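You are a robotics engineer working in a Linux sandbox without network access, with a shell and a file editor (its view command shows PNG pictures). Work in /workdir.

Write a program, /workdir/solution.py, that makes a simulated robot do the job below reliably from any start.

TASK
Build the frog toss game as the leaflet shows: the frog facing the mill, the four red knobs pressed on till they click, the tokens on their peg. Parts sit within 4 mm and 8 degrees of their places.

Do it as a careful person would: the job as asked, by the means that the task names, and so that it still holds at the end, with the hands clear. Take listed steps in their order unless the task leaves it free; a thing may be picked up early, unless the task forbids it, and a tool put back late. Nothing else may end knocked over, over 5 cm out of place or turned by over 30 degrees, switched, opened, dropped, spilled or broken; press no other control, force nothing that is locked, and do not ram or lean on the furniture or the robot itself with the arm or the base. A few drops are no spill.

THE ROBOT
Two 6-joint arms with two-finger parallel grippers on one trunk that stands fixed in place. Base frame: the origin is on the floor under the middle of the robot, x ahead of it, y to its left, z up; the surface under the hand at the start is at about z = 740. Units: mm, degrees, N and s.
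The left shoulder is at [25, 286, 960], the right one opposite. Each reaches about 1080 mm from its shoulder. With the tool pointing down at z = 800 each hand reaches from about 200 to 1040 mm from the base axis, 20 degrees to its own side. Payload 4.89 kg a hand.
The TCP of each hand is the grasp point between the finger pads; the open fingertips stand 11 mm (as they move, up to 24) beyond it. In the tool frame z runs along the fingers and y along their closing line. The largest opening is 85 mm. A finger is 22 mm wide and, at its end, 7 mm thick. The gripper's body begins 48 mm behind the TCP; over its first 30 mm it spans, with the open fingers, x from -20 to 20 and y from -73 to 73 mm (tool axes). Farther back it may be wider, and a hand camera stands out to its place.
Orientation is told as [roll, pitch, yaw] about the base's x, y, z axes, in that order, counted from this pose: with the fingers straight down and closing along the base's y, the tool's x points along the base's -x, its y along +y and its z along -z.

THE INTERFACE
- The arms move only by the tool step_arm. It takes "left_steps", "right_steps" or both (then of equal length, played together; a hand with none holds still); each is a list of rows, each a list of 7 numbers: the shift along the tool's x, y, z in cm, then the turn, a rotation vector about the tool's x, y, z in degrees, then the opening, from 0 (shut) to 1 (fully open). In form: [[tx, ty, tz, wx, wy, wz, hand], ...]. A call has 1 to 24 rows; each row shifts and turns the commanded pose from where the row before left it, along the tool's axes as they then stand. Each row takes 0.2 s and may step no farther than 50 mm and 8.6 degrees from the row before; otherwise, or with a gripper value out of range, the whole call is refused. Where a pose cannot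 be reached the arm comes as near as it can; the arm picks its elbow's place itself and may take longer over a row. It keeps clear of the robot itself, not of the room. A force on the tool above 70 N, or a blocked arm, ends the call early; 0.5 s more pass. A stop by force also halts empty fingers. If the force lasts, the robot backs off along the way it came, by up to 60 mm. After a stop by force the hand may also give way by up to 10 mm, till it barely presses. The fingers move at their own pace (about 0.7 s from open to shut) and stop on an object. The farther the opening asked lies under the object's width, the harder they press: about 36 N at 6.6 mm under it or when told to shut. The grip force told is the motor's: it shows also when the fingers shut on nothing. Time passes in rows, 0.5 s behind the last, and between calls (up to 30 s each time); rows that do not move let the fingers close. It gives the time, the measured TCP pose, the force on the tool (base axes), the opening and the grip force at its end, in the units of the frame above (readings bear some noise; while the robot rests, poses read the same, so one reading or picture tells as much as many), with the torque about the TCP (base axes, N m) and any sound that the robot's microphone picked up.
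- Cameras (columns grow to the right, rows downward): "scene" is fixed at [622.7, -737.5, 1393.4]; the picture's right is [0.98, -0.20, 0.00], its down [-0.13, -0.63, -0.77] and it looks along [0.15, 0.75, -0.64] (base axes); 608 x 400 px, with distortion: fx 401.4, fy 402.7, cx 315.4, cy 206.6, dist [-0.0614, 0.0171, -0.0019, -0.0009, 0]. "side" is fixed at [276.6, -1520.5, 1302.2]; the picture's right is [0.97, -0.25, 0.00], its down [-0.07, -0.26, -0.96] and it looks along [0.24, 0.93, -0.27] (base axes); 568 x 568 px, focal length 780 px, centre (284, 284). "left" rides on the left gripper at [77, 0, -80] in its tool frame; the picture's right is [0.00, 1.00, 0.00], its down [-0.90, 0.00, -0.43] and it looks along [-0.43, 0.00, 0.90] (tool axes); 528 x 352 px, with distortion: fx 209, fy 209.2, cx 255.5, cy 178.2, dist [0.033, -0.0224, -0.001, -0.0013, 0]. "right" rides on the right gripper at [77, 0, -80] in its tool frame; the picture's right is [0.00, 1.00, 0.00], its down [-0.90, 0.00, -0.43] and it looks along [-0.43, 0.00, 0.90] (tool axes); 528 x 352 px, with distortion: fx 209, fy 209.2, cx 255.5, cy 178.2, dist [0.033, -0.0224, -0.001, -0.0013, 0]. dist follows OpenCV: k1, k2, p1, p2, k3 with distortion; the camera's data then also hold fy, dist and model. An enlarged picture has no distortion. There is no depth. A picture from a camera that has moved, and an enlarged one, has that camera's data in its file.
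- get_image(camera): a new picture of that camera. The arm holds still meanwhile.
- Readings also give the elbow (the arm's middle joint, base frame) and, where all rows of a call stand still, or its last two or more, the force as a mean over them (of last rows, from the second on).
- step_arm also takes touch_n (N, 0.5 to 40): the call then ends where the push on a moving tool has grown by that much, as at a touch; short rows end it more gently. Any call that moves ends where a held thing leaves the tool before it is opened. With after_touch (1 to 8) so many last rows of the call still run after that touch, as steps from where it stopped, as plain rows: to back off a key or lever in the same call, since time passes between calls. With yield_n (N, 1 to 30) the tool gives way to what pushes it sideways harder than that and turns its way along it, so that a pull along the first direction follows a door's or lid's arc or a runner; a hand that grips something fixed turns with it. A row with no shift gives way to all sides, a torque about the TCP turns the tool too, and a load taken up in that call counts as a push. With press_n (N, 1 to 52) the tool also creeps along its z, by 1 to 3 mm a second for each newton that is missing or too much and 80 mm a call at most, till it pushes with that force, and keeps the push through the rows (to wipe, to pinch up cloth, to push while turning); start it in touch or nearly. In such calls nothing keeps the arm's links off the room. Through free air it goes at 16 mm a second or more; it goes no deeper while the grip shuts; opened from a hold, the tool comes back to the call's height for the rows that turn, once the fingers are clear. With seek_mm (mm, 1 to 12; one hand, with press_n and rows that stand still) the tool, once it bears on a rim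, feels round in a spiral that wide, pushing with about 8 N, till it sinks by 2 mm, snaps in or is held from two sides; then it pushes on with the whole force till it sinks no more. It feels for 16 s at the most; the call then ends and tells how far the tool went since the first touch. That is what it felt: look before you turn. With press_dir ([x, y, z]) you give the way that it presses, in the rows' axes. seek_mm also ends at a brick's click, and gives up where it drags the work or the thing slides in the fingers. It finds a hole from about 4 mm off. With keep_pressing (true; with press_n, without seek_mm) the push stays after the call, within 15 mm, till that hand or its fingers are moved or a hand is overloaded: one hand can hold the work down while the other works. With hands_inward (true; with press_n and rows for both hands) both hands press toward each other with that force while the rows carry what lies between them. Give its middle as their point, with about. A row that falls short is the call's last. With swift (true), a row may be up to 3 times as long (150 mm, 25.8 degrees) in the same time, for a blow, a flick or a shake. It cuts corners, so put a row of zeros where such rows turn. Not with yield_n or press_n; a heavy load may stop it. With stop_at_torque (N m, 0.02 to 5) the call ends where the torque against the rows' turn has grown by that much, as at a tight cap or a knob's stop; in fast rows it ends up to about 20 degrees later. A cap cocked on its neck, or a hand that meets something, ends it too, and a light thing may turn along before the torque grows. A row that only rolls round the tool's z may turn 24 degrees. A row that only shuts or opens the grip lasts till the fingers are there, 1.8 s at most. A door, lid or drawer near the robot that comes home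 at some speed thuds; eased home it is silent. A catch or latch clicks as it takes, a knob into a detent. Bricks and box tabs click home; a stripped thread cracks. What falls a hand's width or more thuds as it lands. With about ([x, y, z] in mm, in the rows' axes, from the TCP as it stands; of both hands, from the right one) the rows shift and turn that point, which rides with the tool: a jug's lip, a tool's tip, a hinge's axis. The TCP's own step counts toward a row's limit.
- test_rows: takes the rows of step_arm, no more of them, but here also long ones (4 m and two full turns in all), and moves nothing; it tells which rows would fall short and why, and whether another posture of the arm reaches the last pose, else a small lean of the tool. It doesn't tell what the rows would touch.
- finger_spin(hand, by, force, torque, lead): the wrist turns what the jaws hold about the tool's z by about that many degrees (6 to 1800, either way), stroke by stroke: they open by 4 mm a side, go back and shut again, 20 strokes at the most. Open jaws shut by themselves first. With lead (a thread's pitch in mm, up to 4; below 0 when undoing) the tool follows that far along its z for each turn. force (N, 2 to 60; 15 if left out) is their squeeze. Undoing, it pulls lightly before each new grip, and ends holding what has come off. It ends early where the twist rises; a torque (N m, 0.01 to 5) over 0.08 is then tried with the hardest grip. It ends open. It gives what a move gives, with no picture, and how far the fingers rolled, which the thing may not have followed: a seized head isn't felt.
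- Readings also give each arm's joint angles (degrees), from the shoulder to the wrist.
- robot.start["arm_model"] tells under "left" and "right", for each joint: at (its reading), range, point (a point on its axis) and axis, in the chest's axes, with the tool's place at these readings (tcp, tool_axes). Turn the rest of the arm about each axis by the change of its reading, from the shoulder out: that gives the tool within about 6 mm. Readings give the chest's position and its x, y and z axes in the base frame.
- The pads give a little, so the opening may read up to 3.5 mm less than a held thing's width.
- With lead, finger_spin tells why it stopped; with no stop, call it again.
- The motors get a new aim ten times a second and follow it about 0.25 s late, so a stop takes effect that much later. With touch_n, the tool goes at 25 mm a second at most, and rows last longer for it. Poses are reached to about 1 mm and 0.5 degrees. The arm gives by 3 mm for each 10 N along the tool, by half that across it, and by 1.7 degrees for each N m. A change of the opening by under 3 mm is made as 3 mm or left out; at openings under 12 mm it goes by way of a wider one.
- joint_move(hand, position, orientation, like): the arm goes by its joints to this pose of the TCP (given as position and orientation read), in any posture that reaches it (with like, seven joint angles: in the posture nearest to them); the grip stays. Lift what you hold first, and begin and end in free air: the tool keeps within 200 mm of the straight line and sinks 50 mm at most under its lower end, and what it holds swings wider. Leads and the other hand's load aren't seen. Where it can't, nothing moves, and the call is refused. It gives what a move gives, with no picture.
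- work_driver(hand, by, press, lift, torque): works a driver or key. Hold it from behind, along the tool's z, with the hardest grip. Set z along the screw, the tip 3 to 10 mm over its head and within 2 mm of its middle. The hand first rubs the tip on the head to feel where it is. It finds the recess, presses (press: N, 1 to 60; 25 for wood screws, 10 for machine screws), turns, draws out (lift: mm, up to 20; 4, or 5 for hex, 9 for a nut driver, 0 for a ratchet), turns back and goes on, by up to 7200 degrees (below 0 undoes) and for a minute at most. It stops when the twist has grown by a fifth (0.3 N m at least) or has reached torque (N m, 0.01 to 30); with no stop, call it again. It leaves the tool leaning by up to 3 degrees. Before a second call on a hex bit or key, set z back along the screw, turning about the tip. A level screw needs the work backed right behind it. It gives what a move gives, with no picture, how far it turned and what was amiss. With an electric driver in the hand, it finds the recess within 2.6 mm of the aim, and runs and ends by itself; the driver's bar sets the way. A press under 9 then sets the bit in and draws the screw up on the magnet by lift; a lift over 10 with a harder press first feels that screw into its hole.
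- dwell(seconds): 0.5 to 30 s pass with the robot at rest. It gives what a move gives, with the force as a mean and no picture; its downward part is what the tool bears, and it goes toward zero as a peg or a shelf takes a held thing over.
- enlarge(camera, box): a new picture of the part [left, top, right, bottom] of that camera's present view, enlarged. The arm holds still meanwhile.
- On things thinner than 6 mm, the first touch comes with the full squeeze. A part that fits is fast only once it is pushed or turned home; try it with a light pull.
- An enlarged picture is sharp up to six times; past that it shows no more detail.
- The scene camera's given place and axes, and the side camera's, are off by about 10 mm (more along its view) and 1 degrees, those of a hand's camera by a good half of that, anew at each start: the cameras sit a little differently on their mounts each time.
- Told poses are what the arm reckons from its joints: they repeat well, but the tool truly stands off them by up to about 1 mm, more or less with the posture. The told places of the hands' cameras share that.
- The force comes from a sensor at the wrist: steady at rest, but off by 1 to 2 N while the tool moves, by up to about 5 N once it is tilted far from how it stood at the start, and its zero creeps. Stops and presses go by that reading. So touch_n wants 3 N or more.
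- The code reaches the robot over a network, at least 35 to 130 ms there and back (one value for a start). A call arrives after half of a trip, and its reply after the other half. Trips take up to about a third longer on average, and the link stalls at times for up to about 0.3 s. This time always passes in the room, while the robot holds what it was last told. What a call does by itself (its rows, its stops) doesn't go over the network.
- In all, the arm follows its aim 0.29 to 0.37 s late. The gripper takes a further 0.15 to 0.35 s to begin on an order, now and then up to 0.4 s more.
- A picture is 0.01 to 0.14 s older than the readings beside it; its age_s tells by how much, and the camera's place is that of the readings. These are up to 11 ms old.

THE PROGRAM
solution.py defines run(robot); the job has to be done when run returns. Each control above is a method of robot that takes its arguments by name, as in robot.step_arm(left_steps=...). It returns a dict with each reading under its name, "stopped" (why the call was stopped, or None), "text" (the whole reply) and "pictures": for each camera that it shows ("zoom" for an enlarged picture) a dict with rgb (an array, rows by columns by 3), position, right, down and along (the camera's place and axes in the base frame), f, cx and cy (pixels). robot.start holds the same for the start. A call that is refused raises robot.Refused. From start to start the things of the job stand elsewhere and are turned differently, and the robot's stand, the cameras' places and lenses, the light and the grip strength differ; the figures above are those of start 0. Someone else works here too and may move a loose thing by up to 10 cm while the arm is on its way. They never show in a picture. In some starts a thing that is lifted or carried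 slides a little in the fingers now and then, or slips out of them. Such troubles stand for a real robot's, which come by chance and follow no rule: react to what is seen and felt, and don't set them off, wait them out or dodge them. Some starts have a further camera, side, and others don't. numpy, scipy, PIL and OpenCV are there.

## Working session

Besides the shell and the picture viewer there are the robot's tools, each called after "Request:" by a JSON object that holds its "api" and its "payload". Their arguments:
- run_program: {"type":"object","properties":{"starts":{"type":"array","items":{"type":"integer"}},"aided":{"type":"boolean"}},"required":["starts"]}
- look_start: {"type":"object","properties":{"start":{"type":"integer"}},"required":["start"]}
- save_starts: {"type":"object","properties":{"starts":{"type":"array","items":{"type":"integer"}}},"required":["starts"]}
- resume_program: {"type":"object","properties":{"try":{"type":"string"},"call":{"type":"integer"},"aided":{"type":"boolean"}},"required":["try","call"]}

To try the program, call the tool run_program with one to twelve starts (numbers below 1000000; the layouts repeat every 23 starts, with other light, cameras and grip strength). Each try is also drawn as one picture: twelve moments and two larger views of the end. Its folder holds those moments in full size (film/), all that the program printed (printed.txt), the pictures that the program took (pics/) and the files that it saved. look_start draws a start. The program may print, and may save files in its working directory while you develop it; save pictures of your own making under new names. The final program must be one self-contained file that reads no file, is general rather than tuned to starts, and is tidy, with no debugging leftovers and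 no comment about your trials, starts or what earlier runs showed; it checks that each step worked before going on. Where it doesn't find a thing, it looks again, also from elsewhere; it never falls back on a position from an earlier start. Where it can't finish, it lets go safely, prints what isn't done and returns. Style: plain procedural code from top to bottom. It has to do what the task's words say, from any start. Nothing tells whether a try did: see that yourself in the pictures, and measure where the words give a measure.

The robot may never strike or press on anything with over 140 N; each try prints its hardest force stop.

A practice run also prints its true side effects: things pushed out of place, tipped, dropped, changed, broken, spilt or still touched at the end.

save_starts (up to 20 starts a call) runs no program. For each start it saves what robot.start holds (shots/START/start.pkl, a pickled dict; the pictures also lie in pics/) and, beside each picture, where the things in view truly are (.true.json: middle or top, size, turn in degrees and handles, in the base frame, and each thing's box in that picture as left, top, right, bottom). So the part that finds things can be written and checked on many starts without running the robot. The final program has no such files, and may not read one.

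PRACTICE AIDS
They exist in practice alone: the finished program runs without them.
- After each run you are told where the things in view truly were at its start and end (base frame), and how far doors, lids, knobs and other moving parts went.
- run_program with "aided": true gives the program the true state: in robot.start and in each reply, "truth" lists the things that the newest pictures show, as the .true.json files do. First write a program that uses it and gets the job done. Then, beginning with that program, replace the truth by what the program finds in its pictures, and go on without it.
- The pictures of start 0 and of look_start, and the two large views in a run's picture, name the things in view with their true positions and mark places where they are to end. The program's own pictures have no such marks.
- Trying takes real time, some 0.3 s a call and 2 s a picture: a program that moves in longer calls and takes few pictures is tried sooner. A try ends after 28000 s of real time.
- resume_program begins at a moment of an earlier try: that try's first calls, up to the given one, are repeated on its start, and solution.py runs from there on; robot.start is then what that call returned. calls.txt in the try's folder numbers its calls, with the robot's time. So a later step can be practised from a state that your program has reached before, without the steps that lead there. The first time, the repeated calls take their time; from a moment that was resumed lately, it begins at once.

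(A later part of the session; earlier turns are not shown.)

```bash
cd /workdir; cat src/c_arm.py src/d_eye.py src/e_fit.py
```

```text
# ---------------------------------------------------------------- the arms

MIRROR = {"left": np.array([1.0, 1, 1]), "right": np.array([1.0, -1, 1])}
SHOULDER = np.array([60.0, 420.0, 960.0])
UPPER_ARM, FOREARM, SIDEWAYS, WRIST, HAND = 425.0, 392.1, 134.0, 100.0, 242.1
CAMERA = pose((77, 0, -80), np.array([(0, 1, 0), (-0.9026, 0, -0.4304), (-0.4304, 0, 0.9026)]).T)


def wrist_axes(swing, lean):
    """Directions out along the arm's plane, across it, and along the middle wrist joint."""
    out = np.stack([np.cos(swing), np.sin(swing), 0 * swing], -1)
    return out, np.cross(Z, out), out * np.cos(lean)[..., None] + Z * np.sin(lean)[..., None]


def posture(hand, T):
    """How the arm stands for tool poses: the angles that set the tool's axes, its joints, and what it has to spare."""
    z, x = T[..., :3, 2] * MIRROR[hand], T[..., :3, 0] * MIRROR[hand]
    w = T[..., :3, 3] * MIRROR[hand] - HAND * z - SHOULDER
    swing = np.arctan2(w[..., 1], w[..., 0]) + np.arcsin(SIDEWAYS / np.maximum(norm(w[..., :2]), SIDEWAYS))
    lean = np.arctan2(z[..., 0] * np.cos(swing) + z[..., 1] * np.sin(swing), -z[..., 2])
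    out, across, e = wrist_axes(swing, lean)
    side = np.arcsin(np.clip((z * across).sum(-1), -1, 1))
    roll = np.arctan2(-(x * np.cross(e, z)).sum(-1), -(x * e).sum(-1))
    end = w - WRIST * e + SIDEWAYS * across
    bend = np.arccos(np.clip((norm(end) ** 2 - UPPER_ARM ** 2 - FOREARM ** 2) / (2 * UPPER_ARM * FOREARM), -1, 1))
    rise = np.arctan2((end * out).sum(-1), end[..., 2]) - np.arctan2(FOREARM * np.sin(bend), UPPER_ARM + FOREARM * np.cos(bend))
    elbow = UPPER_ARM * (out * np.sin(rise)[..., None] + Z * np.cos(rise)[..., None])
    joints = np.stack([0 * w, elbow, end, w - WRIST * e, w], -2)
    limits = [814 - norm(end), norm(end) - 300, 172 - np.degrees(abs(roll)), 68 - np.degrees(abs(side)),
              85 - np.degrees(abs(lean)), 265 - np.degrees(rise + bend + lean)]
    return SimpleNamespace(angles=np.stack([swing, lean, side, roll], -1), joints=(joints + SHOULDER) * MIRROR[hand],
                           spare=np.min(limits, 0))


def tool_axes(hand, angles):
    swing, lean, side, roll = np.moveaxis(angles, -1, 0)
    out, across, e = wrist_axes(swing, lean)
    z = np.cross(across, e) * np.cos(side)[..., None] + across * np.sin(side)[..., None]
    x = -e * np.cos(roll)[..., None] - np.cross(e, z) * np.sin(roll)[..., None]
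    x, z = x * MIRROR[hand], z * MIRROR[hand]
    return np.stack([x, np.cross(z, x), z], -1)


def fingertip(gap):
    """How far the fingertips stand beyond the TCP."""
    return 24 - 57.15 + np.sqrt(57.15 ** 2 - (gap / 2 - 6.2) ** 2)


def gripper_balls(gap):
    """Balls (x, y, z, radius) that cover the gripper, in its own frame."""
    y, z = gap / 2, fingertip(gap)
    knuckle = np.array([np.interp(gap, (0, 38, 85), v) for v in ((56, 62, 63), (-66, -77, -90))])
    finger = [grid((-6.8, 0, 6.8), (y + 2, y + 5), z - 2, 2), grid((-9, -3, 3, 9), (y + 2, y + 5), z - 5, 2),
              grid((-7.5, 0, 7.5), y + 3.5, z - np.array([10, 16, 23, 30]), 3.6),
              grid((-7.5, 0, 7.5), y + 9.5, z - np.array([10.5, 18, 28, 38]), 4),
              grid((-11, 0, 11), y + 25, z - 49, 8), grid((-11, 0, 11), y + 10, z - 46, 8),
              grid((-10, 10), (y + 25 + knuckle[0]) / 2, (z - 49 + knuckle[1]) / 2, 10), grid((-10, 10), *knuckle, 11),
              grid((-11, 11), y / 2 + 12, z / 2 - 50, 9), grid((-10, 10), (0, 17), -58, 12), grid(0, 22, -80, 25)]
    body = [(0, 0, -120, 48), (-44, 0, -97, 19), (-44, 0, -116, 19), (81, 0, -100, 27), (52, 0, -114, 18)]
    return np.vstack(finger + [f * (1, -1, 1, 1) for f in finger] + [body])


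def arm_balls(hand, T, gap):
    """Centres and radii of balls that cover the arm and its gripper."""
    shoulder, elbow, end, wrist1, wrist2 = np.moveaxis(posture(hand, T).joints, -2, 0)
    inward = wrist1 - end
    links = [(shoulder + inward, elbow + inward, (0.4, 0.6, 0.8), 70), (elbow, elbow + inward, (0, 0.6, 1.15), 72),
             (elbow, end, (0.3, 0.5, 0.7, 0.85, 1.05), 66), (end, wrist1, (0.5, 1, 1.2), 62),
             (wrist1, wrist2, (0.5, 1, 1.15), 62), (wrist2, T[..., :3, 3], (-0.1, 0.17, 0.33), 56)]
    centres = np.stack([a + s * (b - a) for a, b, shares, _ in links for s in shares], -2)
    radii = [radius for *_, shares, radius in links for _ in shares]
    gripper = gripper_balls(gap)
    return np.concatenate([centres, carry(T, gripper[:, :3])], -2), np.r_[radii, gripper[:, 3]]


def tool(hand):
    axes = Rotation.from_euler("xyz", world.now[hand + "_orientation"], degrees=True).as_matrix()
    return pose(world.now[hand + "_position"], axes * (-1, 1, -1))


def finger_gap(hand):
    return world.now[hand + "_finger_gap"]


def robot_balls():
    return [np.concatenate(part) for part in zip(*[arm_balls(hand, tool(hand), finger_gap(hand)) for hand in HANDS])]


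def sweep(hand, A, B, fine=1):
    """Tool poses from A to B, a row apart: the TCP goes straight while the wrist's joints turn evenly."""
    a, b = posture(hand, A).angles, posture(hand, B).angles
    axes = tool_axes(hand, np.linspace(a, b, 21))
    turning = 20 * norm(turn_of(axes[1:] @ axes[:-1].transpose(0, 2, 1))).max()
    count = fine * int(max(norm(B[:3, 3] - A[:3, 3]) / 45, turning / 7.5) + 1)
    return pose(np.linspace(A[:3, 3], B[:3, 3], count + 1), tool_axes(hand, np.linspace(a, b, count + 1)))[1:]


def fell_short():
    return "out of reach" in world.now["text"]


def follow(hand, path, **options):
    """Moves the tool through poses and lets it come to rest. Tells why it was stopped, if it was."""
    steps = inv(np.array([world.aim[hand], *path[:-1]])) @ np.array(path)
    rows = np.vstack([np.c_[steps[:, :3, 3] / 10, turn_of(steps[:, :3, :3])], np.zeros((2, 6))])
    rows = np.c_[rows, np.full(len(rows), world.opening[hand] / 85)].tolist()
    for first in range(0, len(rows), 24):
        world.now = world.robot.step_arm(**{hand + "_steps": rows[first:first + 24]}, **options)
        if world.now["stopped"] or fell_short():
            break
    shift, twist = tool(hand)[:3, 3] - path[-1][:3, 3], turn_of(tool(hand)[:3, :3] @ path[-1][:3, :3].T)
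    arrived = not world.now["stopped"] and norm(shift) < 1.3 and norm(twist) < 0.7
    world.aim[hand] = pose(path[-1][:3, 3] + shift / 6, turn(twist / 6) @ path[-1][:3, :3]) if arrived else tool(hand)
    return world.now["stopped"]


def set_fingers(hand, gap):
    world.opening[hand] = float(np.clip(gap, 0, 85))
    follow(hand, [world.aim[hand]])


# ---------------------------------------------------------------- pictures

LENS = SimpleNamespace(f=209.0, centre=np.array([255.5, 178.2]), size=np.array([528, 352]))


def enlarge(hand, middle, zoom):
    """An enlarged picture about a pixel of the hand camera's view."""
    size = np.ceil(LENS.size / zoom)
    corner = np.clip(middle - size / 2, 0, LENS.size - size).round()
    told = world.robot.enlarge(camera=hand, box=[int(v) for v in (*corner, *(corner + size))])["pictures"]["zoom"]
    axes = Rotation.from_matrix(np.c_[told["right"], told["down"], told["along"]] @ CAMERA[:3, :3].T).as_matrix()
    T = pose(world.now[hand + "_position"], axes)
    return SimpleNamespace(rgb=cv2.GaussianBlur(told["rgb"], (0, 0), 0.7), f=told["f"], hand=hand, tool=T, masks={},
                           centre=np.array([told["cx"], told["cy"]]) - 0.5, eye=T @ world.mount[hand], balls=robot_balls())


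def project(picture, points):
    seen = (points - picture.eye[:3, 3]) @ picture.eye[:3, :3]
    return seen[..., :2] / np.maximum(seen[..., 2:], 1) * picture.f + picture.centre


def station(target, azimuth, tilt, distance, roll=0.0):
    """The tool pose that has a target in the clear part of the camera's view, seen along an azimuth."""
    view = turn(Z * azimuth) @ turn(Y * -tilt)
    axes = view @ turn(Z * roll) @ turn(Y * 10) * (-1, 1, -1)
    return pose(target + view @ Z * distance - axes @ CAMERA[:3, 3], axes)


def sample(image, pixels, border=cv2.BORDER_CONSTANT):
    """Values of an image at pixel places of any shape."""
    flat = np.asarray(pixels, np.float32).reshape(-1, 2)
    padded = np.pad(flat, ((0, -len(flat) % 256 + 256), (0, 0))).reshape(-1, 256, 2)
    values = cv2.remap(image, padded, None, cv2.INTER_LINEAR, borderMode=border)
    return values.reshape(-1, *image.shape[2:])[:len(flat)].reshape(*pixels.shape[:-1], *image.shape[2:])


def stations_of(pictures):
    """The pictures, grouped by the place that they were taken from."""
    groups = {}
    for picture in pictures:
        groups.setdefault((picture.hand, *picture.tool[:3, 3]), []).append(picture)
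    return list(groups.values())


# ---------------------------------------------------------------- how a camera sits on its hand

def grain_features(pictures):
    """Features of the wood's grain from one station: places on the table, descriptors, and rays in the camera."""
    step, low, size = 0.8, np.array([450.0, pictures[0].tool[1, 3] - 560]), (900, 1400)
    top, wood = np.full(size[::-1], 128, np.uint8), np.zeros(size[::-1], np.uint8)
    for picture in pictures:
        rgb = picture.rgb.astype(np.float32) + 4
        grey = np.log(rgb.sum(2))
        grey = np.clip(128 + 500 * (grey - cv2.GaussianBlur(grey, (0, 0), 9)), 0, 255).astype(np.uint8)
        plane = np.c_[X * step, Y * step, (*low, TABLE) - picture.eye[:3, 3]]
        warp = np.c_[X * picture.f, Y * picture.f, (*picture.centre, 1)] @ picture.eye[:3, :3].T @ plane
        for source, target in ((grey, top), (np.uint8(rgb[..., 0] > 1.3 * rgb[..., 2]), wood)):
            cv2.warpPerspective(source, warp, size, target, cv2.WARP_INVERSE_MAP | cv2.INTER_LINEAR, cv2.BORDER_TRANSPARENT)
    sift = cv2.SIFT_create(4000, contrastThreshold=0.012, enable_precise_upscale=True)
    upright = {key.pt: cv2.KeyPoint(*key.pt, key.size, 0, 0, key.octave) for key in sift.detect(top, cv2.erode(wood, np.ones((9, 9))))}
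    keys, descriptors = sift.compute(top, list(upright.values()))
    places = low + step * np.array([key.pt for key in keys])
    return places, descriptors, unit(carry(inv(pictures[0].eye), np.c_[places, np.full(len(places), TABLE)]))


def matching_rays(a, b):
    """Pairs of rays to the same features from two stations. A match counts if those around it agree."""
    near = np.zeros((len(a[0]), len(b[0])), np.uint8)
    close = cKDTree(a[0]).sparse_distance_matrix(cKDTree(b[0]), 35, output_type="ndarray")
    near[close["i"], close["j"]] = 1
    pairs = np.array([(p[0].queryIdx, p[0].trainIdx) for p in cv2.BFMatcher().knnMatch(a[1], b[1], 2, near)
                      if len(p) == 2 and p[0].distance < min(0.85 * p[1].distance, 280)], int).reshape(-1, 2)
    motion = np.c_[a[0][pairs[:, 0]] / 50, b[0][pairs[:, 1]] - a[0][pairs[:, 0]]]
    pairs = pairs[cKDTree(motion).query_ball_point(motion, 1.2, return_length=True) > 3]
    pairs = pairs[::len(pairs) // 80 + 1]
    return np.c_[a[2][pairs[:, 0]], b[2][pairs[:, 1]]]


def calibrate(pictures):
    """Corrects the cameras' mounts so that rays to matching features meet, and do so on the table, deck or tray."""
    stations = stations_of(pictures)
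    features = [grain_features(group) for group in stations]
    matches = np.array([(i, j, *rays) for (i, a), (j, b) in itertools.combinations(enumerate(features), 2)
                        for rays in matching_rays(a, b)]).reshape(-1, 8)
    ends = matches[:, :2].astype(int).T
    tools = np.array([group[0].tool for group in stations])
    hands = np.array([HANDS.index(group[0].hand) for group in stations])
    if np.bincount(hands[ends.ravel()], minlength=2).min() < 100:
        raise Trouble("too little grain is in view to check the cameras")
    levels = np.array([TABLE, TABLE + 12, TRAY])

    def cameras(x):
        moves = pose(x.reshape(-1, 6)[:, :3], turn(x.reshape(-1, 6)[:, 3:]))
        mounts, arms, own = CAMERA @ moves[:2], moves[2:4], moves[4:]
        return mounts, shifted(tools @ own @ mounts[hands], arms[hands, :3, 3])

    def misses(x):
        eyes = cameras(x)[1]
        a, b = (np.einsum("nij,nj->ni", eyes[k, :3, :3], ray) for k, ray in zip(ends, (matches[:, 2:5], matches[:, 5:])))
        start, across = eyes[ends[0], :3, 3], np.cross(a, b)
        base = eyes[ends[1], :3, 3] - start
        height = start[:, 2] + a[:, 2] * (np.cross(base, b) * across).sum(1) / norm(across) ** 2
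        level = levels[abs(height[:, None] - levels).argmin(1)]
        return np.array([(base * unit(across)).sum(1), (height - level) * norm(across) / 2])

    spreads = np.repeat([(8, 0.6)] * 2 + [(0.5, 1)] * 2 + [(0.35, 0.035)] * len(stations), 3)
    x = np.zeros(len(spreads))
    for scale in (16, 8, 4, 2, 1, 0.7, 0.5, 0.4, 0.4):
        now = misses(x)
        weights = (np.cumprod(1 / (1 + (now / scale) ** 2), 0) * [[1], [scale < 1]]).ravel() / 0.6
        slopes = np.array([(misses(x + 1e-5 * e) - now).ravel() / 1e-5 for e in np.eye(len(x))]).T.clip(-50, 50) * weights[:, None]
        x -= np.linalg.solve(slopes.T @ slopes + np.diag(spreads ** -2), slopes.T @ (now.ravel() * weights) + x / spreads ** 2)
    mounts, eyes = cameras(x)
    world.mount = dict(zip(HANDS, mounts))
    for group, eye in zip(stations, eyes):
        for picture in group:
            picture.eye = eye


# ---------------------------------------------------------------- fitting shapes to the edges in pictures

LOOSE, RESTING = (np.eye(3), (4, 4, 2, 4, 4, 12)), (np.eye(3), (2, 2, 0.5, 1, 1, 4))
SEATED, STANDING = (np.eye(3), (1, 1, 0.4, 0.5, 0.5, 1)), (np.eye(3), (8, 8, 0.01, 0.005, 0.005, 5))


def in_frame(picture, points, border=4):
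    pixels = project(picture, points)
    return ((pixels > border) & (pixels < np.array(picture.rgb.shape[1::-1]) - border)).all(-1)


def passing(eye, points, centres):
    """How near the sight lines to points pass each of the centres."""
    ahead = unit(points - eye) @ (centres - eye).T
    along = np.clip(ahead, 0, norm(points - eye)[:, None])
    return np.sqrt(abs(norm(centres - eye) ** 2 - 2 * along * ahead + along ** 2))


def middle_of(thing):
    return point(thing.T, thing.model.middle)


def dots_of(thing):
    return carry(thing.T, thing.model.dots)


def unhidden(eye, points, things, balls):
    """Which points neither the things nor the robot's balls hide from the eye."""
    centres, radii = balls
    apart = norm(centres - eye) > radii
    free = (passing(eye, points, centres[apart]) > radii[apart]).all(1)
    near = passing(eye, points, np.reshape([middle_of(thing) for thing in things], (-1, 3)))
    for thing, gaps in zip(things, near.T):
        some = free & (gaps < thing.model.radius)
        if some.any():
            back = inv(thing.T)
            free[some] = ~hidden_by(thing.model.rough, carry(back, points[some]), point(back, eye), -0.3)
    return free


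def outline(thing, picture):
    """The points of a thing's edges that show in a picture, and the stretch of edge that each stands for."""
    model, eye = thing.model, picture.eye[:3, 3]
    own_eye = point(inv(thing.T), eye)
    front = [((own_eye - model.at) * normals).sum(1) > 0 for normals in (model.n1, model.n2)]
    i = np.flatnonzero((front[0] != front[1]) | model.sharp & front[0])
    i = i[in_frame(picture, carry(thing.T, model.at[i]))]
    stride = len(i) // 330 + 1
    i = i[::stride]
    i = i[~hidden_by(model, model.at[i], own_eye, -0.05)]
    i = i[unhidden(eye, carry(thing.T, model.at[i]), [other for other in world.things if other is not thing], picture.balls)]
    return carry(thing.T, model.at[i]), stride * model.along[i] @ thing.T[:3, :3].T


def nearest_edges(picture, pixels, normals, reach):
    """How far along their normals the likeliest edges lie from pixels, and how clear they are (0 to 1)."""
    steps = np.arange(-reach - 2, reach + 3)
    lines = pixels[:, None] + steps[:, None] * normals[:, None]
    sideways = 1.4 * normals[:, None, ::-1] * (1, -1)
    rgb = sample(picture.rgb, np.array([lines - sideways, lines, lines + sideways]), cv2.BORDER_REPLICATE).mean(0, dtype=np.float32)
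    tones = rgb @ np.float32([(1 / 3, 1.5, 0), (1 / 3, -1.5, -1.5), (1 / 3, 0, 1.5)])
    slope = norm(tones[:, 2:] - tones[:, :-2])
    level = (tones[:, 4:, 0] + tones[:, :-4, 0]) / 2 + 25
    before, here, after = slope[:, :-2] / level, slope[:, 1:-1] / level, slope[:, 2:] / level
    merit = np.sqrt(here) * (here >= before) * (here > after) * np.exp(-1.4 * (steps[2:-2] / reach) ** 2)
    best = np.arange(len(pixels)), merit.argmax(1)
    offsets = steps[2:-2][best[1]] + (before - after)[best] / np.minimum(2 * (before - 2 * here + after)[best], -1e-6)
    return offsets.clip(-reach - 1, reach + 1), np.minimum(here[best] / 0.15, 1) * (merit[best] > 0)


def crowding(picture, points, stretches):
    """How many pixels beside each edge point the next edge of the same thing runs."""
    pixels = project(picture, points).astype(np.float32)
    tangents = 10 * (project(picture, points + stretches / 10) - pixels).astype(np.float32)
    along, across = unit(tangents), unit(tangents)[:, ::-1] * (1, -1)
    ahead, aside = (abs(v @ pixels.T - (v * pixels).sum(1)[:, None]) for v in (along, across))
    beside = (ahead < 0.7 * norm(tangents)[:, None]) & (aside > 0.4) & (abs(along @ along.T) > 0.9)
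    return np.where(beside, aside, np.inf).min(1, initial=np.inf)


def edge_terms(picture, points, stretches, crowded, reach):
    """For edge points: pixels to the edge found, its clearness, its variance, its length in mm, and pixels per mm of motion."""
    pixels, axes = project(picture, points), picture.eye[:3, :3]
    tangents = 10 * (project(picture, points + stretches / 10) - pixels)
    normals = unit(tangents)[:, ::-1] * (1, -1)
    scale = picture.f / ((points - picture.eye[:3, 3]) @ axes[:, 2])
    slopes = scale[:, None] * np.c_[normals, -(normals * (pixels - picture.centre)).sum(1) / picture.f] @ axes.T
    reach = int(np.clip(reach * scale.mean(), 3, 45))
    variances = 0.25 + (0.12 * scale) ** 2 + np.where(crowded < 1.3 * reach + 1, crowded, 0) ** 2 / 2
    return np.c_[*nearest_edges(picture, pixels, normals, reach), variances, norm(tangents) / scale, slopes]


def fit(things, spreads, pictures, reach=4.0):
    """Moves things so that their edges fall on those in the pictures. Tells what share of each one's edges is found.

    A spread says how far a thing may be off: (axes, mm along them and degrees about them). Each station may be a little off too.
    """
    stations = stations_of(pictures)
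    size = 6 * (len(things) + len(stations))
    prior = np.diag(np.tile(np.repeat((0.6, 0.08), 3) ** -2, size // 6))
    for k, (axes, sigmas) in enumerate(spreads):
        both = np.kron(np.eye(2), axes)
        prior[6 * k:6 * k + 6, 6 * k:6 * k + 6] = both / np.square(sigmas) @ both.T
    x, starts, centres = np.zeros(size), [thing.T for thing in things], [middle_of(thing) for thing in things]
    seen, found = {}, np.zeros(len(things))
    for stage, span in enumerate(np.geomspace(reach, 0.6, 5)):
        tables = [np.zeros((0, 6 + size))]
        for (k, thing), (s, group) in itertools.product(enumerate(things), enumerate(stations, len(things))):
            eye = group[0].eye
            moved = shifted(turned_about(eye, x[6 * s + 3:6 * s + 6], eye[:3, 3]), x[6 * s:6 * s + 3])
            terms = [np.zeros((0, 10))]
            for picture in group:
                if stage % 2 == 0:
                    edges = outline(thing, picture)
                    seen[k, id(picture)] = inv(thing.T), *edges, crowding(picture, *edges)
                back, points, stretches, crowded = seen[k, id(picture)]
                if len(points) > 4:
                    points, view = carry(thing.T @ back, points), SimpleNamespace(**{**vars(picture), "eye": moved})
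                    terms.append(np.c_[edge_terms(view, points, stretches, crowded, span), points])
            terms, slopes, points = np.split(np.vstack(terms), (4, 7), 1)
            rows = np.zeros((len(points), size))
            rows[:, 6 * k:6 * k + 6] = np.c_[slopes, np.radians(np.cross(points - centres[k], slopes))]
            rows[:, 6 * s:6 * s + 6] = -np.c_[slopes, np.radians(np.cross(points - eye[:3, 3], slopes))]
            terms[:, 3] /= max(2.5, terms[:, 3].sum() / 100)
            tables.append(np.c_[np.full(len(points), k), terms, norm(slopes), rows])
        table = np.vstack(tables)
        (owner, offsets, clearness, variances, weights, scale), rows = table[:, :6].T, table[:, 6:]
        step = np.zeros(size)
        for share in (0.6, 0.4, 0.3, 0.25):
            agree = 1 / (1 + ((offsets - rows @ step) / np.maximum(share * span * scale, 0.8)) ** 2) ** 2
            weighted = rows.T * (weights * clearness * agree / variances)
            step = np.linalg.solve(weighted @ rows + prior, weighted @ offsets - prior @ x)
        x += step
        for thing, start, centre, move in zip(things, starts, centres, x.reshape(-1, 6)):
            thing.T = shifted(turned_about(start, move[3:], centre), move[:3])
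        hits = np.minimum(2 * clearness, 1) * (abs(offsets - rows @ step) < np.maximum(0.3 * scale, 0.8))
        found = np.array([(weights * hits)[owner == k].sum() / (weights[owner == k].sum() + 3) for k in range(len(things))])
    return found


def best_fit(things, spreads, pictures, starts, reaches, enough):
    """Fits things with the first of them set off from one pose after another, till enough of its edges are found."""
    others, results = [thing.T for thing in things[1:]], []
    for start in starts:
        for thing, T in zip(things, [start, *others]):
            thing.T = T
        for reach in reaches:
            found = fit(things, spreads, pictures, reach)
        results.append((found[0] - 0.03 * bool(results), found, [thing.T for thing in things]))
        if results[-1][0] > enough:
            break
    _, found, poses = max(results, key=lambda result: result[0])
    for thing, T in zip(things, poses):
        thing.T = T
    return found
```

```bash
cd /workdir; cat src/f_find.py
```

```text
# ---------------------------------------------------------------- finding things by their colour

def solids_of(thing):
    return [carry(thing.T, solid) for solid in thing.model.solids]


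def silhouette(picture, solids):
    filled = np.zeros(picture.rgb.shape[:2], np.uint8)
    for solid in solids:
        if ((solid - picture.eye[:3, 3]) @ picture.eye[:3, 2]).min() > 1:
            cv2.fillConvexPoly(filled, cv2.convexHull(np.int32(project(picture, solid).clip(-5000, 5000).round())), 1)
    return filled


def accounted_for(colour):
    """Solids that are known to have a colour: the green cabinet, the deck's red rings, and parts that are set."""
    owners = [thing for thing in world.things if thing.placed and COLOURS.get(thing.kind) == colour]
    rings = [carry(deck.T, circle(25, 12, at)) for deck in all_of("deck") for at in RINGS]
    return sum(map(solids_of, owners + all_of("cabinet") * (colour == "green")), rings * (colour == "red"))


def coloured(picture, colour):
    """How well each pixel fits a colour of the game (0 to 255). Colour that is accounted for counts neither way."""
    if colour not in picture.masks:
        red, green, blue = cv2.split(np.log(picture.rgb + np.float32(3)))
        u, v, light = red - green, blue - green, np.maximum(np.maximum(red, green), blue)
        around = cv2.resize(cv2.medianBlur(np.uint8(light[::4, ::4] * 45), 31), light.shape[::-1]) / np.float32(45)
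        margin = {"red": lambda: np.minimum(u + 0.55 * v - 0.33, (u + 0.55 * v - 0.3) / 6),
                  "blue": lambda: np.minimum(v - 0.12, -u - 0.05),
                  "green": lambda: np.minimum(-u - 0.14, 0.1 - v),
                  "brass": lambda: np.minimum(-0.27 - v - 1.9 * u, u + 0.1),
                  "black": lambda: np.minimum((around - light - 0.55) / 2, 0.15 + 0.2 * (around - light - 0.6) - np.maximum(abs(u - 0.08), abs(v + 0.2) / 2)),
                  "cream": lambda: np.minimum(np.minimum(0.17 - u, u + 0.04), np.minimum(0.17 - abs(v + 0.28), (light - 4.7) / 3)),
                  "wood": lambda: np.minimum(u - 0.05, -0.14 - v),
                  "white": lambda: np.minimum(0.1 - np.maximum(abs(u - 0.02), abs(v + 0.03)), (light - 4.4) / 3)}[colour]()
        picture.masks = {colour: np.uint8(np.clip(0.5 + margin / 0.12, 0, 1) * 255)}
        picture.masks[colour][(silhouette(picture, accounted_for(colour)) > 0) & (margin > 0)] = 128
    return picture.masks[colour]


PLAN = SimpleNamespace(low=np.array([400.0, -600.0]), size=(270, 460), step=3.0)


def plan_view(picture, image, height):
    """An image of the picture's size, as it falls on a level plane."""
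    plane = np.c_[X * PLAN.step, Y * PLAN.step, (*PLAN.low, height) - picture.eye[:3, 3]]
    warp = np.c_[X * picture.f, Y * picture.f, (*picture.centre, 1)] @ picture.eye[:3, :3].T @ plane
    return cv2.warpPerspective(image, warp, PLAN.size, flags=cv2.WARP_INVERSE_MAP | cv2.INTER_LINEAR)


def seen_from(group, points):
    seen = np.any([in_frame(picture, points, 1) for picture in group], 0)
    seen[seen] = unhidden(group[0].eye[:3, 3], points[seen], world.things, group[0].balls)
    return seen


def colour_volume(group, colour, heights):
    """What one station shows of a colour on level planes, by x, y and height."""
    return np.dstack([np.max([plan_view(picture, coloured(picture, colour), height) for picture in group], 0).T for height in heights])


def colour_spots(pictures, colour):
    """Places, not taken by known things, at which the stations agree on a patch of a colour; the surest come first."""
    heights, stations = np.arange(TABLE + 5, TABLE + 110, 6), stations_of(pictures)
    volumes = [colour_volume(group, colour, heights) for group in stations]
    votes = ndimage.uniform_filter(np.sum(volumes, 0, np.float32) / 255, (3, 3, 1))
    cells = np.argwhere((votes > 1.3) & (votes == ndimage.maximum_filter(votes, (5, 5, 3))))
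    places = np.c_[PLAN.low + PLAN.step * cells[:, :2], heights[cells[:, 2]]]
    seen = np.array([seen_from(group, places) for group in stations])
    ayes = (seen * np.array([volume[tuple(cells.T)] / 255 for volume in volumes])).sum(0)
    merit = ayes / (seen.sum(0) + 1.2)
    around = ndimage.uniform_filter(votes, (29, 29, 1))[tuple(cells.T)] / votes[tuple(cells.T)]
    return places[merit > 0.45][np.argsort((around - 1.5 * merit)[merit > 0.45])]


def ground(places, things):
    """The height of the highest surface at each of some places (x, y)."""
    heights = np.arange(TABLE + 0.5, TABLE + 150)
    columns = np.array([(x, y, z) for x, y in places for z in heights])
    filled = np.zeros(len(columns), bool)
    for thing in things:
        if norm(middle_of(thing)[:2] - places).min() < thing.model.radius:
            filled |= distance_to(thing.model.rough, carry(inv(thing.T), columns)) < 0
    return np.maximum((filled.reshape(len(places), -1) * (heights + 0.5)).max(1), TABLE)


@functools.cache
def coloured_body(kind):
    """The centre of a part's coloured body, and points spread through it, counted from there."""
    points, depth = bulk(kind)
    points = spread(points[(depth < -0.6) & (abs(points[:, 0]) < (20.5 if kind == "mill" else np.inf))][:5000], 520)
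    return points.mean(0), np.float32(points - points.mean(0))


def colour_patches(pictures, colour, place, cell):
    """For the nearest stations, the view around a place in cells of a size: 1 has the colour, -1 has not, 0 is hidden."""
    patches = []
    for group in sorted(stations_of(pictures), key=lambda group: norm(group[0].eye[:3, 3] - place) / group[0].f):
        back = group[0].eye[:3, 3] - place
        axes = turn(turn_onto(Z, back))
        points = place + np.c_[grid(*[np.arange(-40, 41) * cell] * 2), np.zeros(81 * 81)] @ axes.T
        group = [picture for picture in group if in_frame(picture, points[::7]).any()]
        if len(patches) < 8 and any(in_frame(picture, place) for picture in group):
            blurred = points + grid((-0.35, 0.35), (-0.35, 0.35), 0)[:, None] @ axes.T * cell
            fits = np.max([sample(coloured(picture, colour), project(picture, blurred)) for picture in group], (0, 1))
            nearer = points.reshape(81, 81, 3)[1::3, 1::3].reshape(-1, 3)
            seen = seen_from(group, nearer + unit(group[0].eye[:3, 3] - nearer) * np.maximum(place[2] + 3 - nearer[:, 2:], 0) * 1.5)
            values = (fits.reshape(81, 81) / 127.5 - 1) * np.kron(seen.reshape(27, 27), np.ones((3, 3)))
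            patches.append(SimpleNamespace(values=np.float32(values.T), axes=np.float32(axes), distance=np.float32(norm(back))))
    return patches


def silhouette_scores(body, turns, shifts, patches, cell):
    """How much of the colour the silhouette of a body covers, by turn and shift, as a share of its own area."""
    scores, areas = 0, 1
    for patch in patches:
        seen = body @ (np.float32(turns).transpose(0, 2, 1) @ patch.axes)
        cells = (seen[..., :2] / (cell - seen[..., 2:] * (cell / patch.distance)) + 14).astype(int).clip(0, 27)
        silhouettes = np.zeros((len(turns), 28 * 28), np.float32)
        silhouettes[np.arange(len(turns))[:, None], cells[..., 0] * 28 + cells[..., 1]] = 1
        places = grid(*[np.arange(28) + 26.5] * 2) + (shifts @ patch.axes)[:, None, :2] / cell
        values = sample(patch.values, places)
        scores, areas = scores + silhouettes @ values.T, areas + silhouettes.mean(0) @ (0.2 + 0.8 * abs(values).mean(0))
    return scores / areas


def likely_poses(pictures, kind, place):
    """The poses of a part near a place whose silhouettes fit its colour best, with a score for each."""
    centre, body = coloured_body(kind)
    cell = float(norm(body).max()) / 11
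    anyhow, resting = Rotation.random(3500, 0).as_matrix(), (ANY_TURN[:, None] @ resting_poses(kind)).reshape(-1, 4, 4)
    lowest_tilt = 0.75 if kind == "deck" else -2
    anyhow, resting = anyhow[anyhow[:, 2, 2] > lowest_tilt][:350], resting[resting[:, 2, 2] > lowest_tilt]
    patches, shifts = colour_patches(pictures, COLOURS[kind], place, cell), grid(*[np.arange(-5, 6) * 2 * cell] * 3)
    if len(patches) < 2:
        return []
    scores = silhouette_scores(body, anyhow[:120], shifts, patches, cell)
    place = place + shifts[np.sort(scores, 0)[-10:].mean(0).argmax()]
    patches, shifts = colour_patches(pictures, COLOURS[kind], place, cell), grid(*[np.arange(-4, 5) * 0.8 * cell] * 3)
    levels = np.unique(ground(place[:2] + grid((-12, 0, 12), (-12, 0, 12)), world.things))
    turns, guesses = np.vstack([resting[:, :3, :3], anyhow]), []
    for scatter in (0, 7):
        scores = silhouette_scores(body, turns, shifts, patches, cell)
        lowest = (turns[:, 2] @ (SHAPES[kind].corners - centre).T).min(1)[:, None] + (place + shifts)[:, 2]
        scores -= 0.05 * np.maximum(TABLE - lowest - 0.4 * cell, 0) / cell
        if not scatter:
            scores[:len(resting)] += 0.04 * (abs(lowest[:len(resting), :, None] - levels).min(2) < 0.5 * cell)
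        best = np.argsort(-scores.max(1))[:30]
        guesses += [(scores[k].max(), pose(place + shifts[scores[k].argmax()] - turns[k] @ centre, turns[k])) for k in best]
        turns = turn(np.random.default_rng(0).normal(0, 6, (300, 3))) @ np.repeat(turns[best], 10, 0)
    chosen = []
    for score, T in sorted(guesses, key=lambda guess: -guess[0]):
        if len(chosen) < 5 and all(apartness(kind, T, other) > 0.1 * SHAPES[kind].radius for _, other in chosen):
            chosen.append((score, T))
    return chosen


def best_pictures(pictures, place, count):
    """For the stations that show a place largest, the picture of each that has it nearest its middle."""
    shown = [min(group, key=lambda picture: norm(project(picture, place) - LENS.size / 2))
             for group in stations_of(pictures)]
    shown = [picture for picture in shown if in_frame(picture, place, -10)]
    return sorted(shown, key=lambda picture: norm(picture.eye[:3, 3] - place) / picture.f)[:count]


def clearance(points, things):
    """How far each of some points stays from the table and from things."""
    gaps = [distance_to(thing.model.rough, carry(inv(thing.T), points)) for thing in things
            if norm(middle_of(thing) - points).min() < thing.model.radius + 10]
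    return np.min([points[:, 2] - TABLE] + gaps, 0)


def plausible(thing):
    """Whether a thing rests on something without being sunk into it, and is not one that is known already."""
    gaps = np.sort(clearance(dots_of(thing), world.things))
    known = any(norm(middle_of(other) - middle_of(thing)) < (5 if thing.kind == "token" else 11) for other in all_of(thing.kind))
    return bool(gaps[0] < max(6, thing.model.radius / 8) and gaps[22] > -2.5 and not known)


def rest_on_ground(thing):
    """A thing that is found about level with the table or the tray stands right on it."""
    level = ground(middle_of(thing)[None, :2], all_of("tray"))[0]
    gap = dots_of(thing)[:, 2].min() - level
    if level <= TRAY and -4.5 < gap < 1.5:
        thing.T = shifted(thing.T, -Z * gap)


def filling(thing, pictures):
    """How much of a part's colour there is on those points of its body that nothing hides."""
    centre, body = coloured_body(thing.kind)
    points, values = carry(thing.T, centre + 0.85 * body[:150]), [[0]]
    for picture in pictures:
        seen = in_frame(picture, points, 1) & unhidden(picture.eye[:3, 3], points, obstacles(thing), picture.balls)
        values.append(sample(coloured(picture, COLOURS[thing.kind]), project(picture, points[seen])))
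    return np.concatenate(values).mean() / 255


def spill(thing, pictures):
    """How much of a part's colour there is just outside its outline."""
    shares = []
    for picture in pictures:
        inside, pixels = silhouette(picture, solids_of(thing)), picture.f / norm(middle_of(thing) - picture.eye[:3, 3])
        near, far = (cv2.dilate(inside, np.ones((2 * int(mm * pixels) + 1,) * 2, np.uint8)) for mm in (1.5, 5))
        shares += [coloured(picture, COLOURS[thing.kind])[far > near].mean() / 255] if (far > near).any() else []
    return np.mean(shares or [1])


def stands_out(thing, pictures):
    """Whether a brightly coloured part has its colour within its outline rather than around it."""
    return COLOURS.get(thing.kind) in (None, "black", "cream") or filling(thing, pictures) - spill(thing, pictures) > 0.3


def mistakes_about(thing):
    """How often a part that was looked for in a thing's place has turned out not to be there."""
    return sum(norm(middle_of(thing) - place) < 20 for place in world.mistakes)


def off_table(places):
    """How far places lie beyond what is known to be table top."""
    return (places[..., :2] @ world.table[:, :2].T + world.table[:, 2]).max(-1)


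def recognise(pictures, kinds, place):
    """The part, of some kinds that share a colour, that the pictures show at a place; None if there is none."""
    results = []
    for kind in kinds:
        guesses = likely_poses(pictures, kind, place)
        guesses = [(score, T @ twin) for score, T in guesses for twin in HALF_TURN[:1 + (kind == "deck")]]
        for score, T in guesses:
            if score > max(guesses[0][0] - 0.12, 0.33):
                thing = new_thing(kind, T)
                for reach in (3.5, 2) if kind in SMALL else (12, 6, 2.5):
                    views = best_pictures(pictures, middle_of(thing), 7)
                    found = fit([thing], [LOOSE], views, reach)[0]
                rest_on_ground(thing)
                thing.spill = spill(thing, views)  # dev
                merit = found + score / 2 - max(spill(thing, views) - 0.15, 0) / 2 - 0.25 * (off_table(middle_of(thing)) > 70)
                thing.merit = merit - 0.15 * mistakes_about(thing)
                results += [thing] if found > 0.4 and merit > 0.72 and mistakes_about(thing) < 3 and plausible(thing) else []
                if found > 0.7 and kind != "knob":
                    break
    return max(results, key=lambda thing: thing.merit, default=None)


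def face_lettering(board, pictures):
    """Turns what is known of the back board so that its lettering is on its front."""
    votes = 0
    for picture, side in itertools.product(pictures, BOTH):
        patch = carry(board.T, grid(np.arange(-42, 43), 4 * side, np.arange(49, 63)))
        if side * unit(picture.eye[:3, 3] - patch[0]) @ board.T[:3, 1] > 0.35 and in_frame(picture, patch).all():
            usual, bright = np.percentile(sample(picture.rgb, project(picture, patch))[:, 0], (30, 92))
            votes += side if bright > 1.4 * usual else -side
    if votes > 0:
        board.T = board.T @ spun(180)


def find_by_colour(pictures):
    """Adds missing parts to the known things, as far as the pictures show them. Doubtful ones give way to surer ones."""
    for picture in pictures:
        picture.masks = {}
    for colour in dict.fromkeys(COLOURS[kind] for kind in COLOURS if missing(kind)):
        kinds, tried, doubtful = [kind for kind in COLOURS if COLOURS[kind] == colour], [], []
        for place in colour_spots(pictures, colour):
            wanted = [kind for kind in kinds if missing(kind)]
            taken = any(distance_to(thing.model.rough, carry(inv(thing.T), [place]))[0]
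                        < (8 if thing.kind in (*kinds, "leaflet") else -2) for thing in world.things)
            if wanted and not taken and len(tried) < 14 and all(norm(place - other) > 14 for other in tried):
                tried.append(place)
                thing = recognise(pictures, wanted, place)
                if thing and thing.kind == "back board":
                    face_lettering(thing, pictures)
                if thing:
                    (world.things if thing.merit > 0.95 else doubtful).append(thing)
        for thing in sorted(doubtful, key=lambda thing: -thing.merit):
            if missing(thing.kind) and all(norm(middle_of(thing) - middle_of(other)) > 12 for other in world.things):
                world.things.append(thing)


# ---------------------------------------------------------------- finding flat-topped things by their outline

def level_edges(pictures, height):
    """A plan of the edges that all views put at the same place on a level: their strength by doubled angle."""
    total, count = np.zeros((*PLAN.size[::-1], 2), np.float32), np.full((*PLAN.size[::-1], 1), 1.5, np.float32)
    for picture in pictures:
        seen = cv2.erode(plan_view(picture, np.ones(picture.rgb.shape[:2], np.uint8), height), np.ones((5, 5)))
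        left, top, width, depth = cv2.boundingRect(seen)
        part = np.s_[top:top + depth, left:left + width]
        if seen.any():
            logs = np.log(plan_view(picture, cv2.GaussianBlur(picture.rgb, (0, 0), 1.3), height)[part] + np.float32(15))
            dx, dy = (cv2.Sobel(logs, cv2.CV_32F, *order) for order in ((1, 0), (0, 1)))
            xx, xy, yy = ((a * b).sum(2) for a, b in ((dx, dx), (dx, dy), (dy, dy)))
            total[part] += np.dstack([xx - yy, 2 * xy]) * (seen[part] / (xx + yy + 0.8))[..., None]
            count[part] += seen[part][..., None]
    total /= count
    return total - cv2.GaussianBlur(total, (0, 0), 3)


def match_outline(pictures, model, height, floor=TABLE):
    """The poses on a floor that best lay a shape's edges at a height over it on those in the pictures."""
    level = model.sharp & (abs(model.at[:, 2] - height) < 0.3) & (abs(model.along[:, 2]) < 0.1)
    points, along = (v[level, 0] + 1j * v[level, 1] for v in (model.at, model.along))
    half, best = int(abs(points).max() / PLAN.step) + 2, []
    edges = np.pad(level_edges(pictures, floor + height), ((half, half), (half, half), (0, 0)))
    for yaw in np.arange(0, 360, 2.5):
        spin = np.exp(1j * np.radians(yaw))
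        stencil = np.zeros((2 * half + 1, 2 * half + 1), np.complex64)
        cells = np.round(np.array([(points * spin).imag, (points * spin).real]) / PLAN.step).astype(int) + half
        np.add.at(stencil, tuple(cells), -(along * spin) ** 2 / abs(along))
        scores = cv2.matchTemplate(edges, cv2.GaussianBlur(np.dstack([stencil.real, stencil.imag]), (0, 0), 0.7), cv2.TM_CCORR)
        _, score, _, cell = cv2.minMaxLoc(scores)
        best.append((score, yaw, *(PLAN.low + PLAN.step * np.array(cell))))
    peaks = sorted((row for k, row in enumerate(best) if row >= max(best[k - 1], best[(k + 1) % len(best)])), reverse=True)
    return [pose((x, y, floor), turn(Z * yaw)) for score, yaw, x, y in peaks[:3] if score > 0.6 * peaks[0][0]]


def match_leaflet(pictures):
    """The poses at which the leaflet's white margins, and what is beside them, fit the pictures best."""
    heights = np.arange(12, 160, 21)
    white = np.sum([colour_volume(group, "white", TABLE + heights) for group in stations_of(pictures)], 0, np.float32)
    white, best = ndimage.uniform_filter(white, (2, 2, 1)), []
    marks = [(side * (210 - 8 * sign), 0.577 * (height - 4.7), level, sign)
             for level, height in enumerate(heights) for side in BOTH for sign in BOTH]
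    marks = np.array(marks + [(x, 10 * sign - 4, 0, sign / 2) for x in range(-200, 201, 40) for sign in BOTH])
    for yaw in np.arange(-135, -45, 1.5):
        cells = np.round(marks[:, :3] @ turn(Z * yaw)[:2].T / PLAN.step).astype(int)
        scores = sum(sign * np.roll(white[..., int(level)], -cell, (0, 1)) for cell, (_, _, level, sign) in zip(cells, marks))
        best.append((scores.max(), yaw, *(PLAN.low + PLAN.step * np.array(np.unravel_index(scores.argmax(), scores.shape)))))
    return [pose((x, y, TABLE), turn(Z * yaw)) for _, yaw, x, y in sorted(best, reverse=True)[:3]]


def showing(pictures, thing, count):
    """So many of the pictures that show a good part of a thing."""
    near = [picture for picture in pictures if in_frame(picture, carry(thing.T, thing.model.dots)).mean() > 0.1]
    return near[::len(near) // count + 1]


def add_standing(pictures, kind, guesses):
    """Adds the thing that stands on the table at the best of some guesses, with the parts that the pictures show in it."""
    results = []
    for T in guesses:
        thing = new_thing(kind, T)
        for reach in (7, 2.5):
            found = fit([thing], [STANDING], showing(pictures, thing, 12), reach)[0]
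        if found > 0.5 and sum(seen_from(group, dots_of(thing)).mean() > 0.2 for group in stations_of(pictures)) > 1:
            parts = [new_thing(part, thing.T @ pose(place)) for part, place in HOLDS.get(kind, []) if missing(part)]
            shown = [fit([part], [SEATED], showing(pictures, part, 12), 2)[0] for part in parts]
            results.append((found + sum(shown) / 4, thing.T, [part for part, share in zip(parts, shown) if share > 0.35]))
    if results:
        _, T, parts = max(results, key=lambda result: result[0])
        world.things += [new_thing(kind.replace("full ", ""), T)] + parts


# ---------------------------------------------------------------- finding a divider by its long edges

def edge_support(pictures, points, along):
    """How well the pictures agree that edges run through points in some directions (0 to 1)."""
    flat, along = points.reshape(-1, 3), np.broadcast_to(along, points.shape).reshape(-1, 3)
    total, count = np.zeros(len(flat)), np.zeros(len(flat))
    for group in stations_of(pictures):
        unseen = np.ones(len(flat), bool)
        for picture in group:
            i = np.flatnonzero(unseen & in_frame(picture, flat))
            pixels, unseen[i] = project(picture, flat[i]), False
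            offsets, clearness = nearest_edges(picture, pixels, unit(project(picture, flat[i] + along[i]) - pixels)[:, ::-1] * (1, -1), 3)
            total[i] += np.minimum(2 * clearness, 1) ** 2 * np.exp(-(offsets / 2.2) ** 2)
        count += ~unseen
    return (total / np.maximum(count, 5)).reshape(points.shape[:-1])


def straight_edges(pictures):
    """Straight edges in space that belong neither to the table nor to a known thing, as pairs of ends; the surest come first."""
    rays, eyes, edges = [np.zeros((0, 2, 3))], [np.zeros((0, 3))], []
    for picture in pictures:
        lines = cv2.createLineSegmentDetector(scale=0.6).detect(np.uint8(70 * np.log1p(picture.rgb[..., :2].mean(2) / 8)))[0]
        lines = np.reshape([] if lines is None else lines, (-1, 2, 2))
        lines = lines[norm(lines[:, 0] - lines[:, 1]) > 45]
        rays.append(unit(np.dstack([(lines - picture.centre) / picture.f, np.ones((len(lines), 2))])) @ picture.eye[:3, :3].T)
        eyes.append(np.tile(picture.eye[:3, 3], (len(lines), 1)))
    rays, eyes = np.vstack(rays), np.vstack(eyes)
    normals = unit(np.cross(rays[:, 0], rays[:, 1]))
    for eye, pair, normal in zip(eyes, rays, normals):
        j = np.flatnonzero((abs(normals @ normal) < 0.96) & (norm(eyes - eye) > 30))
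        ends = eye + pair * (((eyes[j] - eye) * normals[j]).sum(1)[:, None] / (normals[j] @ pair.T + 1e-9))[..., None]
        shared = angle((ends.mean(1) - eyes[j])[:, None], rays[j]).max(1) < angle(rays[j, 0], rays[j, 1])
        edges.append(ends[shared & (abs(ends[..., 2] - TABLE - 70).max(1) < 73)])
    owner, edges = np.repeat(np.arange(len(edges)), list(map(len, edges))), np.vstack([np.zeros((0, 2, 3)), *edges])
    along = edges[:, 1:] - edges[:, :1]
    points = edges[:, :1] + np.linspace(0.1, 0.9, 5)[:, None] * along
    supports, chosen = edge_support(pictures, points, unit(along)).mean(1), []
    best = np.argsort(-supports)[np.unique(owner[np.argsort(-supports)], return_index=True)[1]]
    for k in best[np.argsort(-(supports * norm(along[:, 0]).clip(None, 100) ** 0.3)[best])]:
        if len(chosen) < 12 and np.median(clearance(points[k], world.things)) > 2.5:
            chosen += [edges[k]] if all(norm(np.cross(edges[k] - a, unit(b - a))).max() > 3 for a, b in chosen) else []
    return chosen


def wooden(pictures, points):
    """How much wood the stations show at some points, as far as they see them (0 to 1)."""
    total, count = 0, 0
    for group in stations_of(pictures):
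        seen = points[seen_from(group, points)]
        total += np.max([sample(coloured(picture, "wood"), project(picture, seen)) for picture in group], 0).sum() / 255
        count += len(seen)
    return total / max(count, 4 * len(points))


def planks_along(pictures, model, start, end):
    """Poses for the middle of a plank that has a long edge through two points, with how well its other edges are borne out."""
    (length, _, width), along = model.high - model.low, unit(end - start)
    asides = turn(np.arange(0, 360, 3)[:, None] * along) @ unit(np.cross(along, Z))
    supports = edge_support(pictures, np.linspace(start, end, 9) + width * asides[:, None], along).mean(1)
    peaks = np.flatnonzero(supports == ndimage.maximum_filter1d(supports, 7, mode="wrap"))
    steps, span = (start + end) / 2 + np.arange(-length, length, 1.5)[:, None] * along, int(round(length / 1.5))
    guesses = []
    for aside in asides[peaks[np.argsort(-supports[peaks])[:3]]]:
        ends = edge_support(pictures, steps[:, None] + np.linspace(0.15, 0.85, 5)[:, None] * width * aside, aside).mean(1)
        sides = edge_support(pictures, steps[:, None] + np.outer((0, width), aside), along).mean(1).cumsum()
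        scores = ndimage.uniform_filter1d(ends[:-span] + ends[span:] + 5 * (sides[span:] - sides[:-span]) / span, 2)
        T = pose(steps[scores.argmax()] + (length * along + width * aside) / 2, np.c_[along, np.cross(aside, along), aside])
        guesses.append((scores.max() + 2 * wooden(pictures, carry(T, grid(np.linspace(-0.45, 0.45, 10) * length, 0, (-12, 0, 12)))), T))
    return guesses


def find_divider(pictures, kind):
    """Adds a divider that lies or leans anywhere, if the pictures show it."""
    model, results = SHAPES[kind], []
    guesses = [guess for edge in straight_edges(pictures) for guess in planks_along(pictures, model, *edge)]
    faces = np.array([pose(Y * 3), pose(Y * -3), spun(9, X), spun(-9, X)]) @ pose(-model.middle)
    notch = grid((-3.35, 3.35), (-3, 3), np.arange(4, 15, 2) + 20 * (kind == "long divider"))
    for score, T in sorted(guesses, key=lambda guess: -guess[0])[:12]:
        thing = new_thing(kind, T @ faces[0])
        views = showing(pictures, thing, 14)
        best_fit([thing], [LOOSE], views, T @ faces, (3, 1.5), 0.8)
        ways = thing.T @ pose(model.middle) @ spun(np.array([0, 180]), X) @ pose(-model.middle)
        notched = [edge_support(pictures, carry(way, notch), way[:3, 2]).mean() for way in ways]
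        thing.T = ways[np.argmax(notched)]
        found = fit([thing], [LOOSE], views, 1.5)[0]
        thing.merit = found + score / 6 + np.ptp(notched) / 2 - 1 - 0.15 * mistakes_about(thing)
        results += [thing] if found > 0.6 and thing.merit > 0.92 and plausible(thing) else []
    world.things += sorted(results, key=lambda thing: -thing.merit)[:1]


# ---------------------------------------------------------------- taking stock

def find_in_places(pictures):
    """Adds missing parts that sit in a holder or in the game."""
    places = [(kind, holder.T @ pose(place)) for name, holds in HOLDS.items() for kind, place in holds
              for holder in all_of(name.replace("full ", ""))]
    places += [(kind, T) for kind in SEATS if ready(kind) for T in free_seats(kind)]
    for kind, T in places:
        part = new_thing(kind, T)
        if missing(kind) and all(norm(middle_of(part) - middle_of(other)) > 4 for other in all_of(kind)):
            if fit([part], [SEATED], showing(pictures, part, 12), 3)[0] > 0.6:
                world.things.append(part)


def find_everything(pictures):
    for kind, height in (("cabinet", 50), ("deck", 12), ("tray", 16)):
        if not all_of(kind):
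            add_standing(pictures, kind, match_outline(pictures, SHAPES[kind], height))
    if not all_of("rack"):
        slides = pose(grid((-4, 4), (-2.5, 2.5), 0))
        add_standing(pictures, "full rack", [T @ slide for T in match_outline(pictures, SHAPES["full rack"], 46) for slide in slides])
    if not all_of("leaflet"):
        add_standing(pictures, "leaflet", match_leaflet(pictures))
    find_in_places(pictures)
    find_by_colour(pictures)
    for kind in filter(missing, DIVIDERS):
        find_divider(pictures, kind)


def borne_out(thing, spread, pictures):
    """Whether a thing is where it is thought to be, as far as the pictures show that place."""
    views, before = best_pictures(pictures, middle_of(thing), 7), thing.T
    if sum(len(outline(thing, view)[0]) > 25 for view in views) < 3:
        return True
    found, thing.T = fit([thing], [spread], views, 3)[0], before
    note("   borne", thing.kind, "%.2f" % found) if found < 0.5 else None  # dev
    return found > (0.45 if spread is STANDING else 0.33)


def take_stock(pictures):
    """Brings what is known of all things up to date with some pictures."""
    known = list(world.things)  # dev
    for base in (placed("deck") or all_of("cabinet")):
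        if not borne_out(base, STANDING, pictures):
            before = base.T
            guesses = match_outline(pictures, base.model, 12 if base.placed else 50, before[2, 3])
            if best_fit([base], [STANDING], pictures, [before, *guesses], (7, 2.5), 0.7)[0] < 0.5:
                base.T = before
            carry_along()
            note("game now at", base.T[:3, 3], "from", before[:3, 3])
    find_everything(pictures)
    gone = [part for part in obstacles(*world.held.values()) if part.kind in SEATS
            and not (part.placed and part.kind in (*DIVIDERS, "deck", "knob")) and not borne_out(part, LOOSE, pictures)]
    if gone:
        note("gone:", [(part.kind, middle_of(part).round().tolist()) for part in gone])
        world.things = obstacles(*gone)
        find_everything(pictures)
    note("stock", *["%s%s t%.0f m%.2f" % (t.kind, middle_of(t).round(), angle(t.T[:3, 2], Z), t.merit) for t in world.things if t not in known], "missing", [k for k in COUNTS if missing(k)])
    show(pictures, [t for t in world.things if t not in known], "stock")
```

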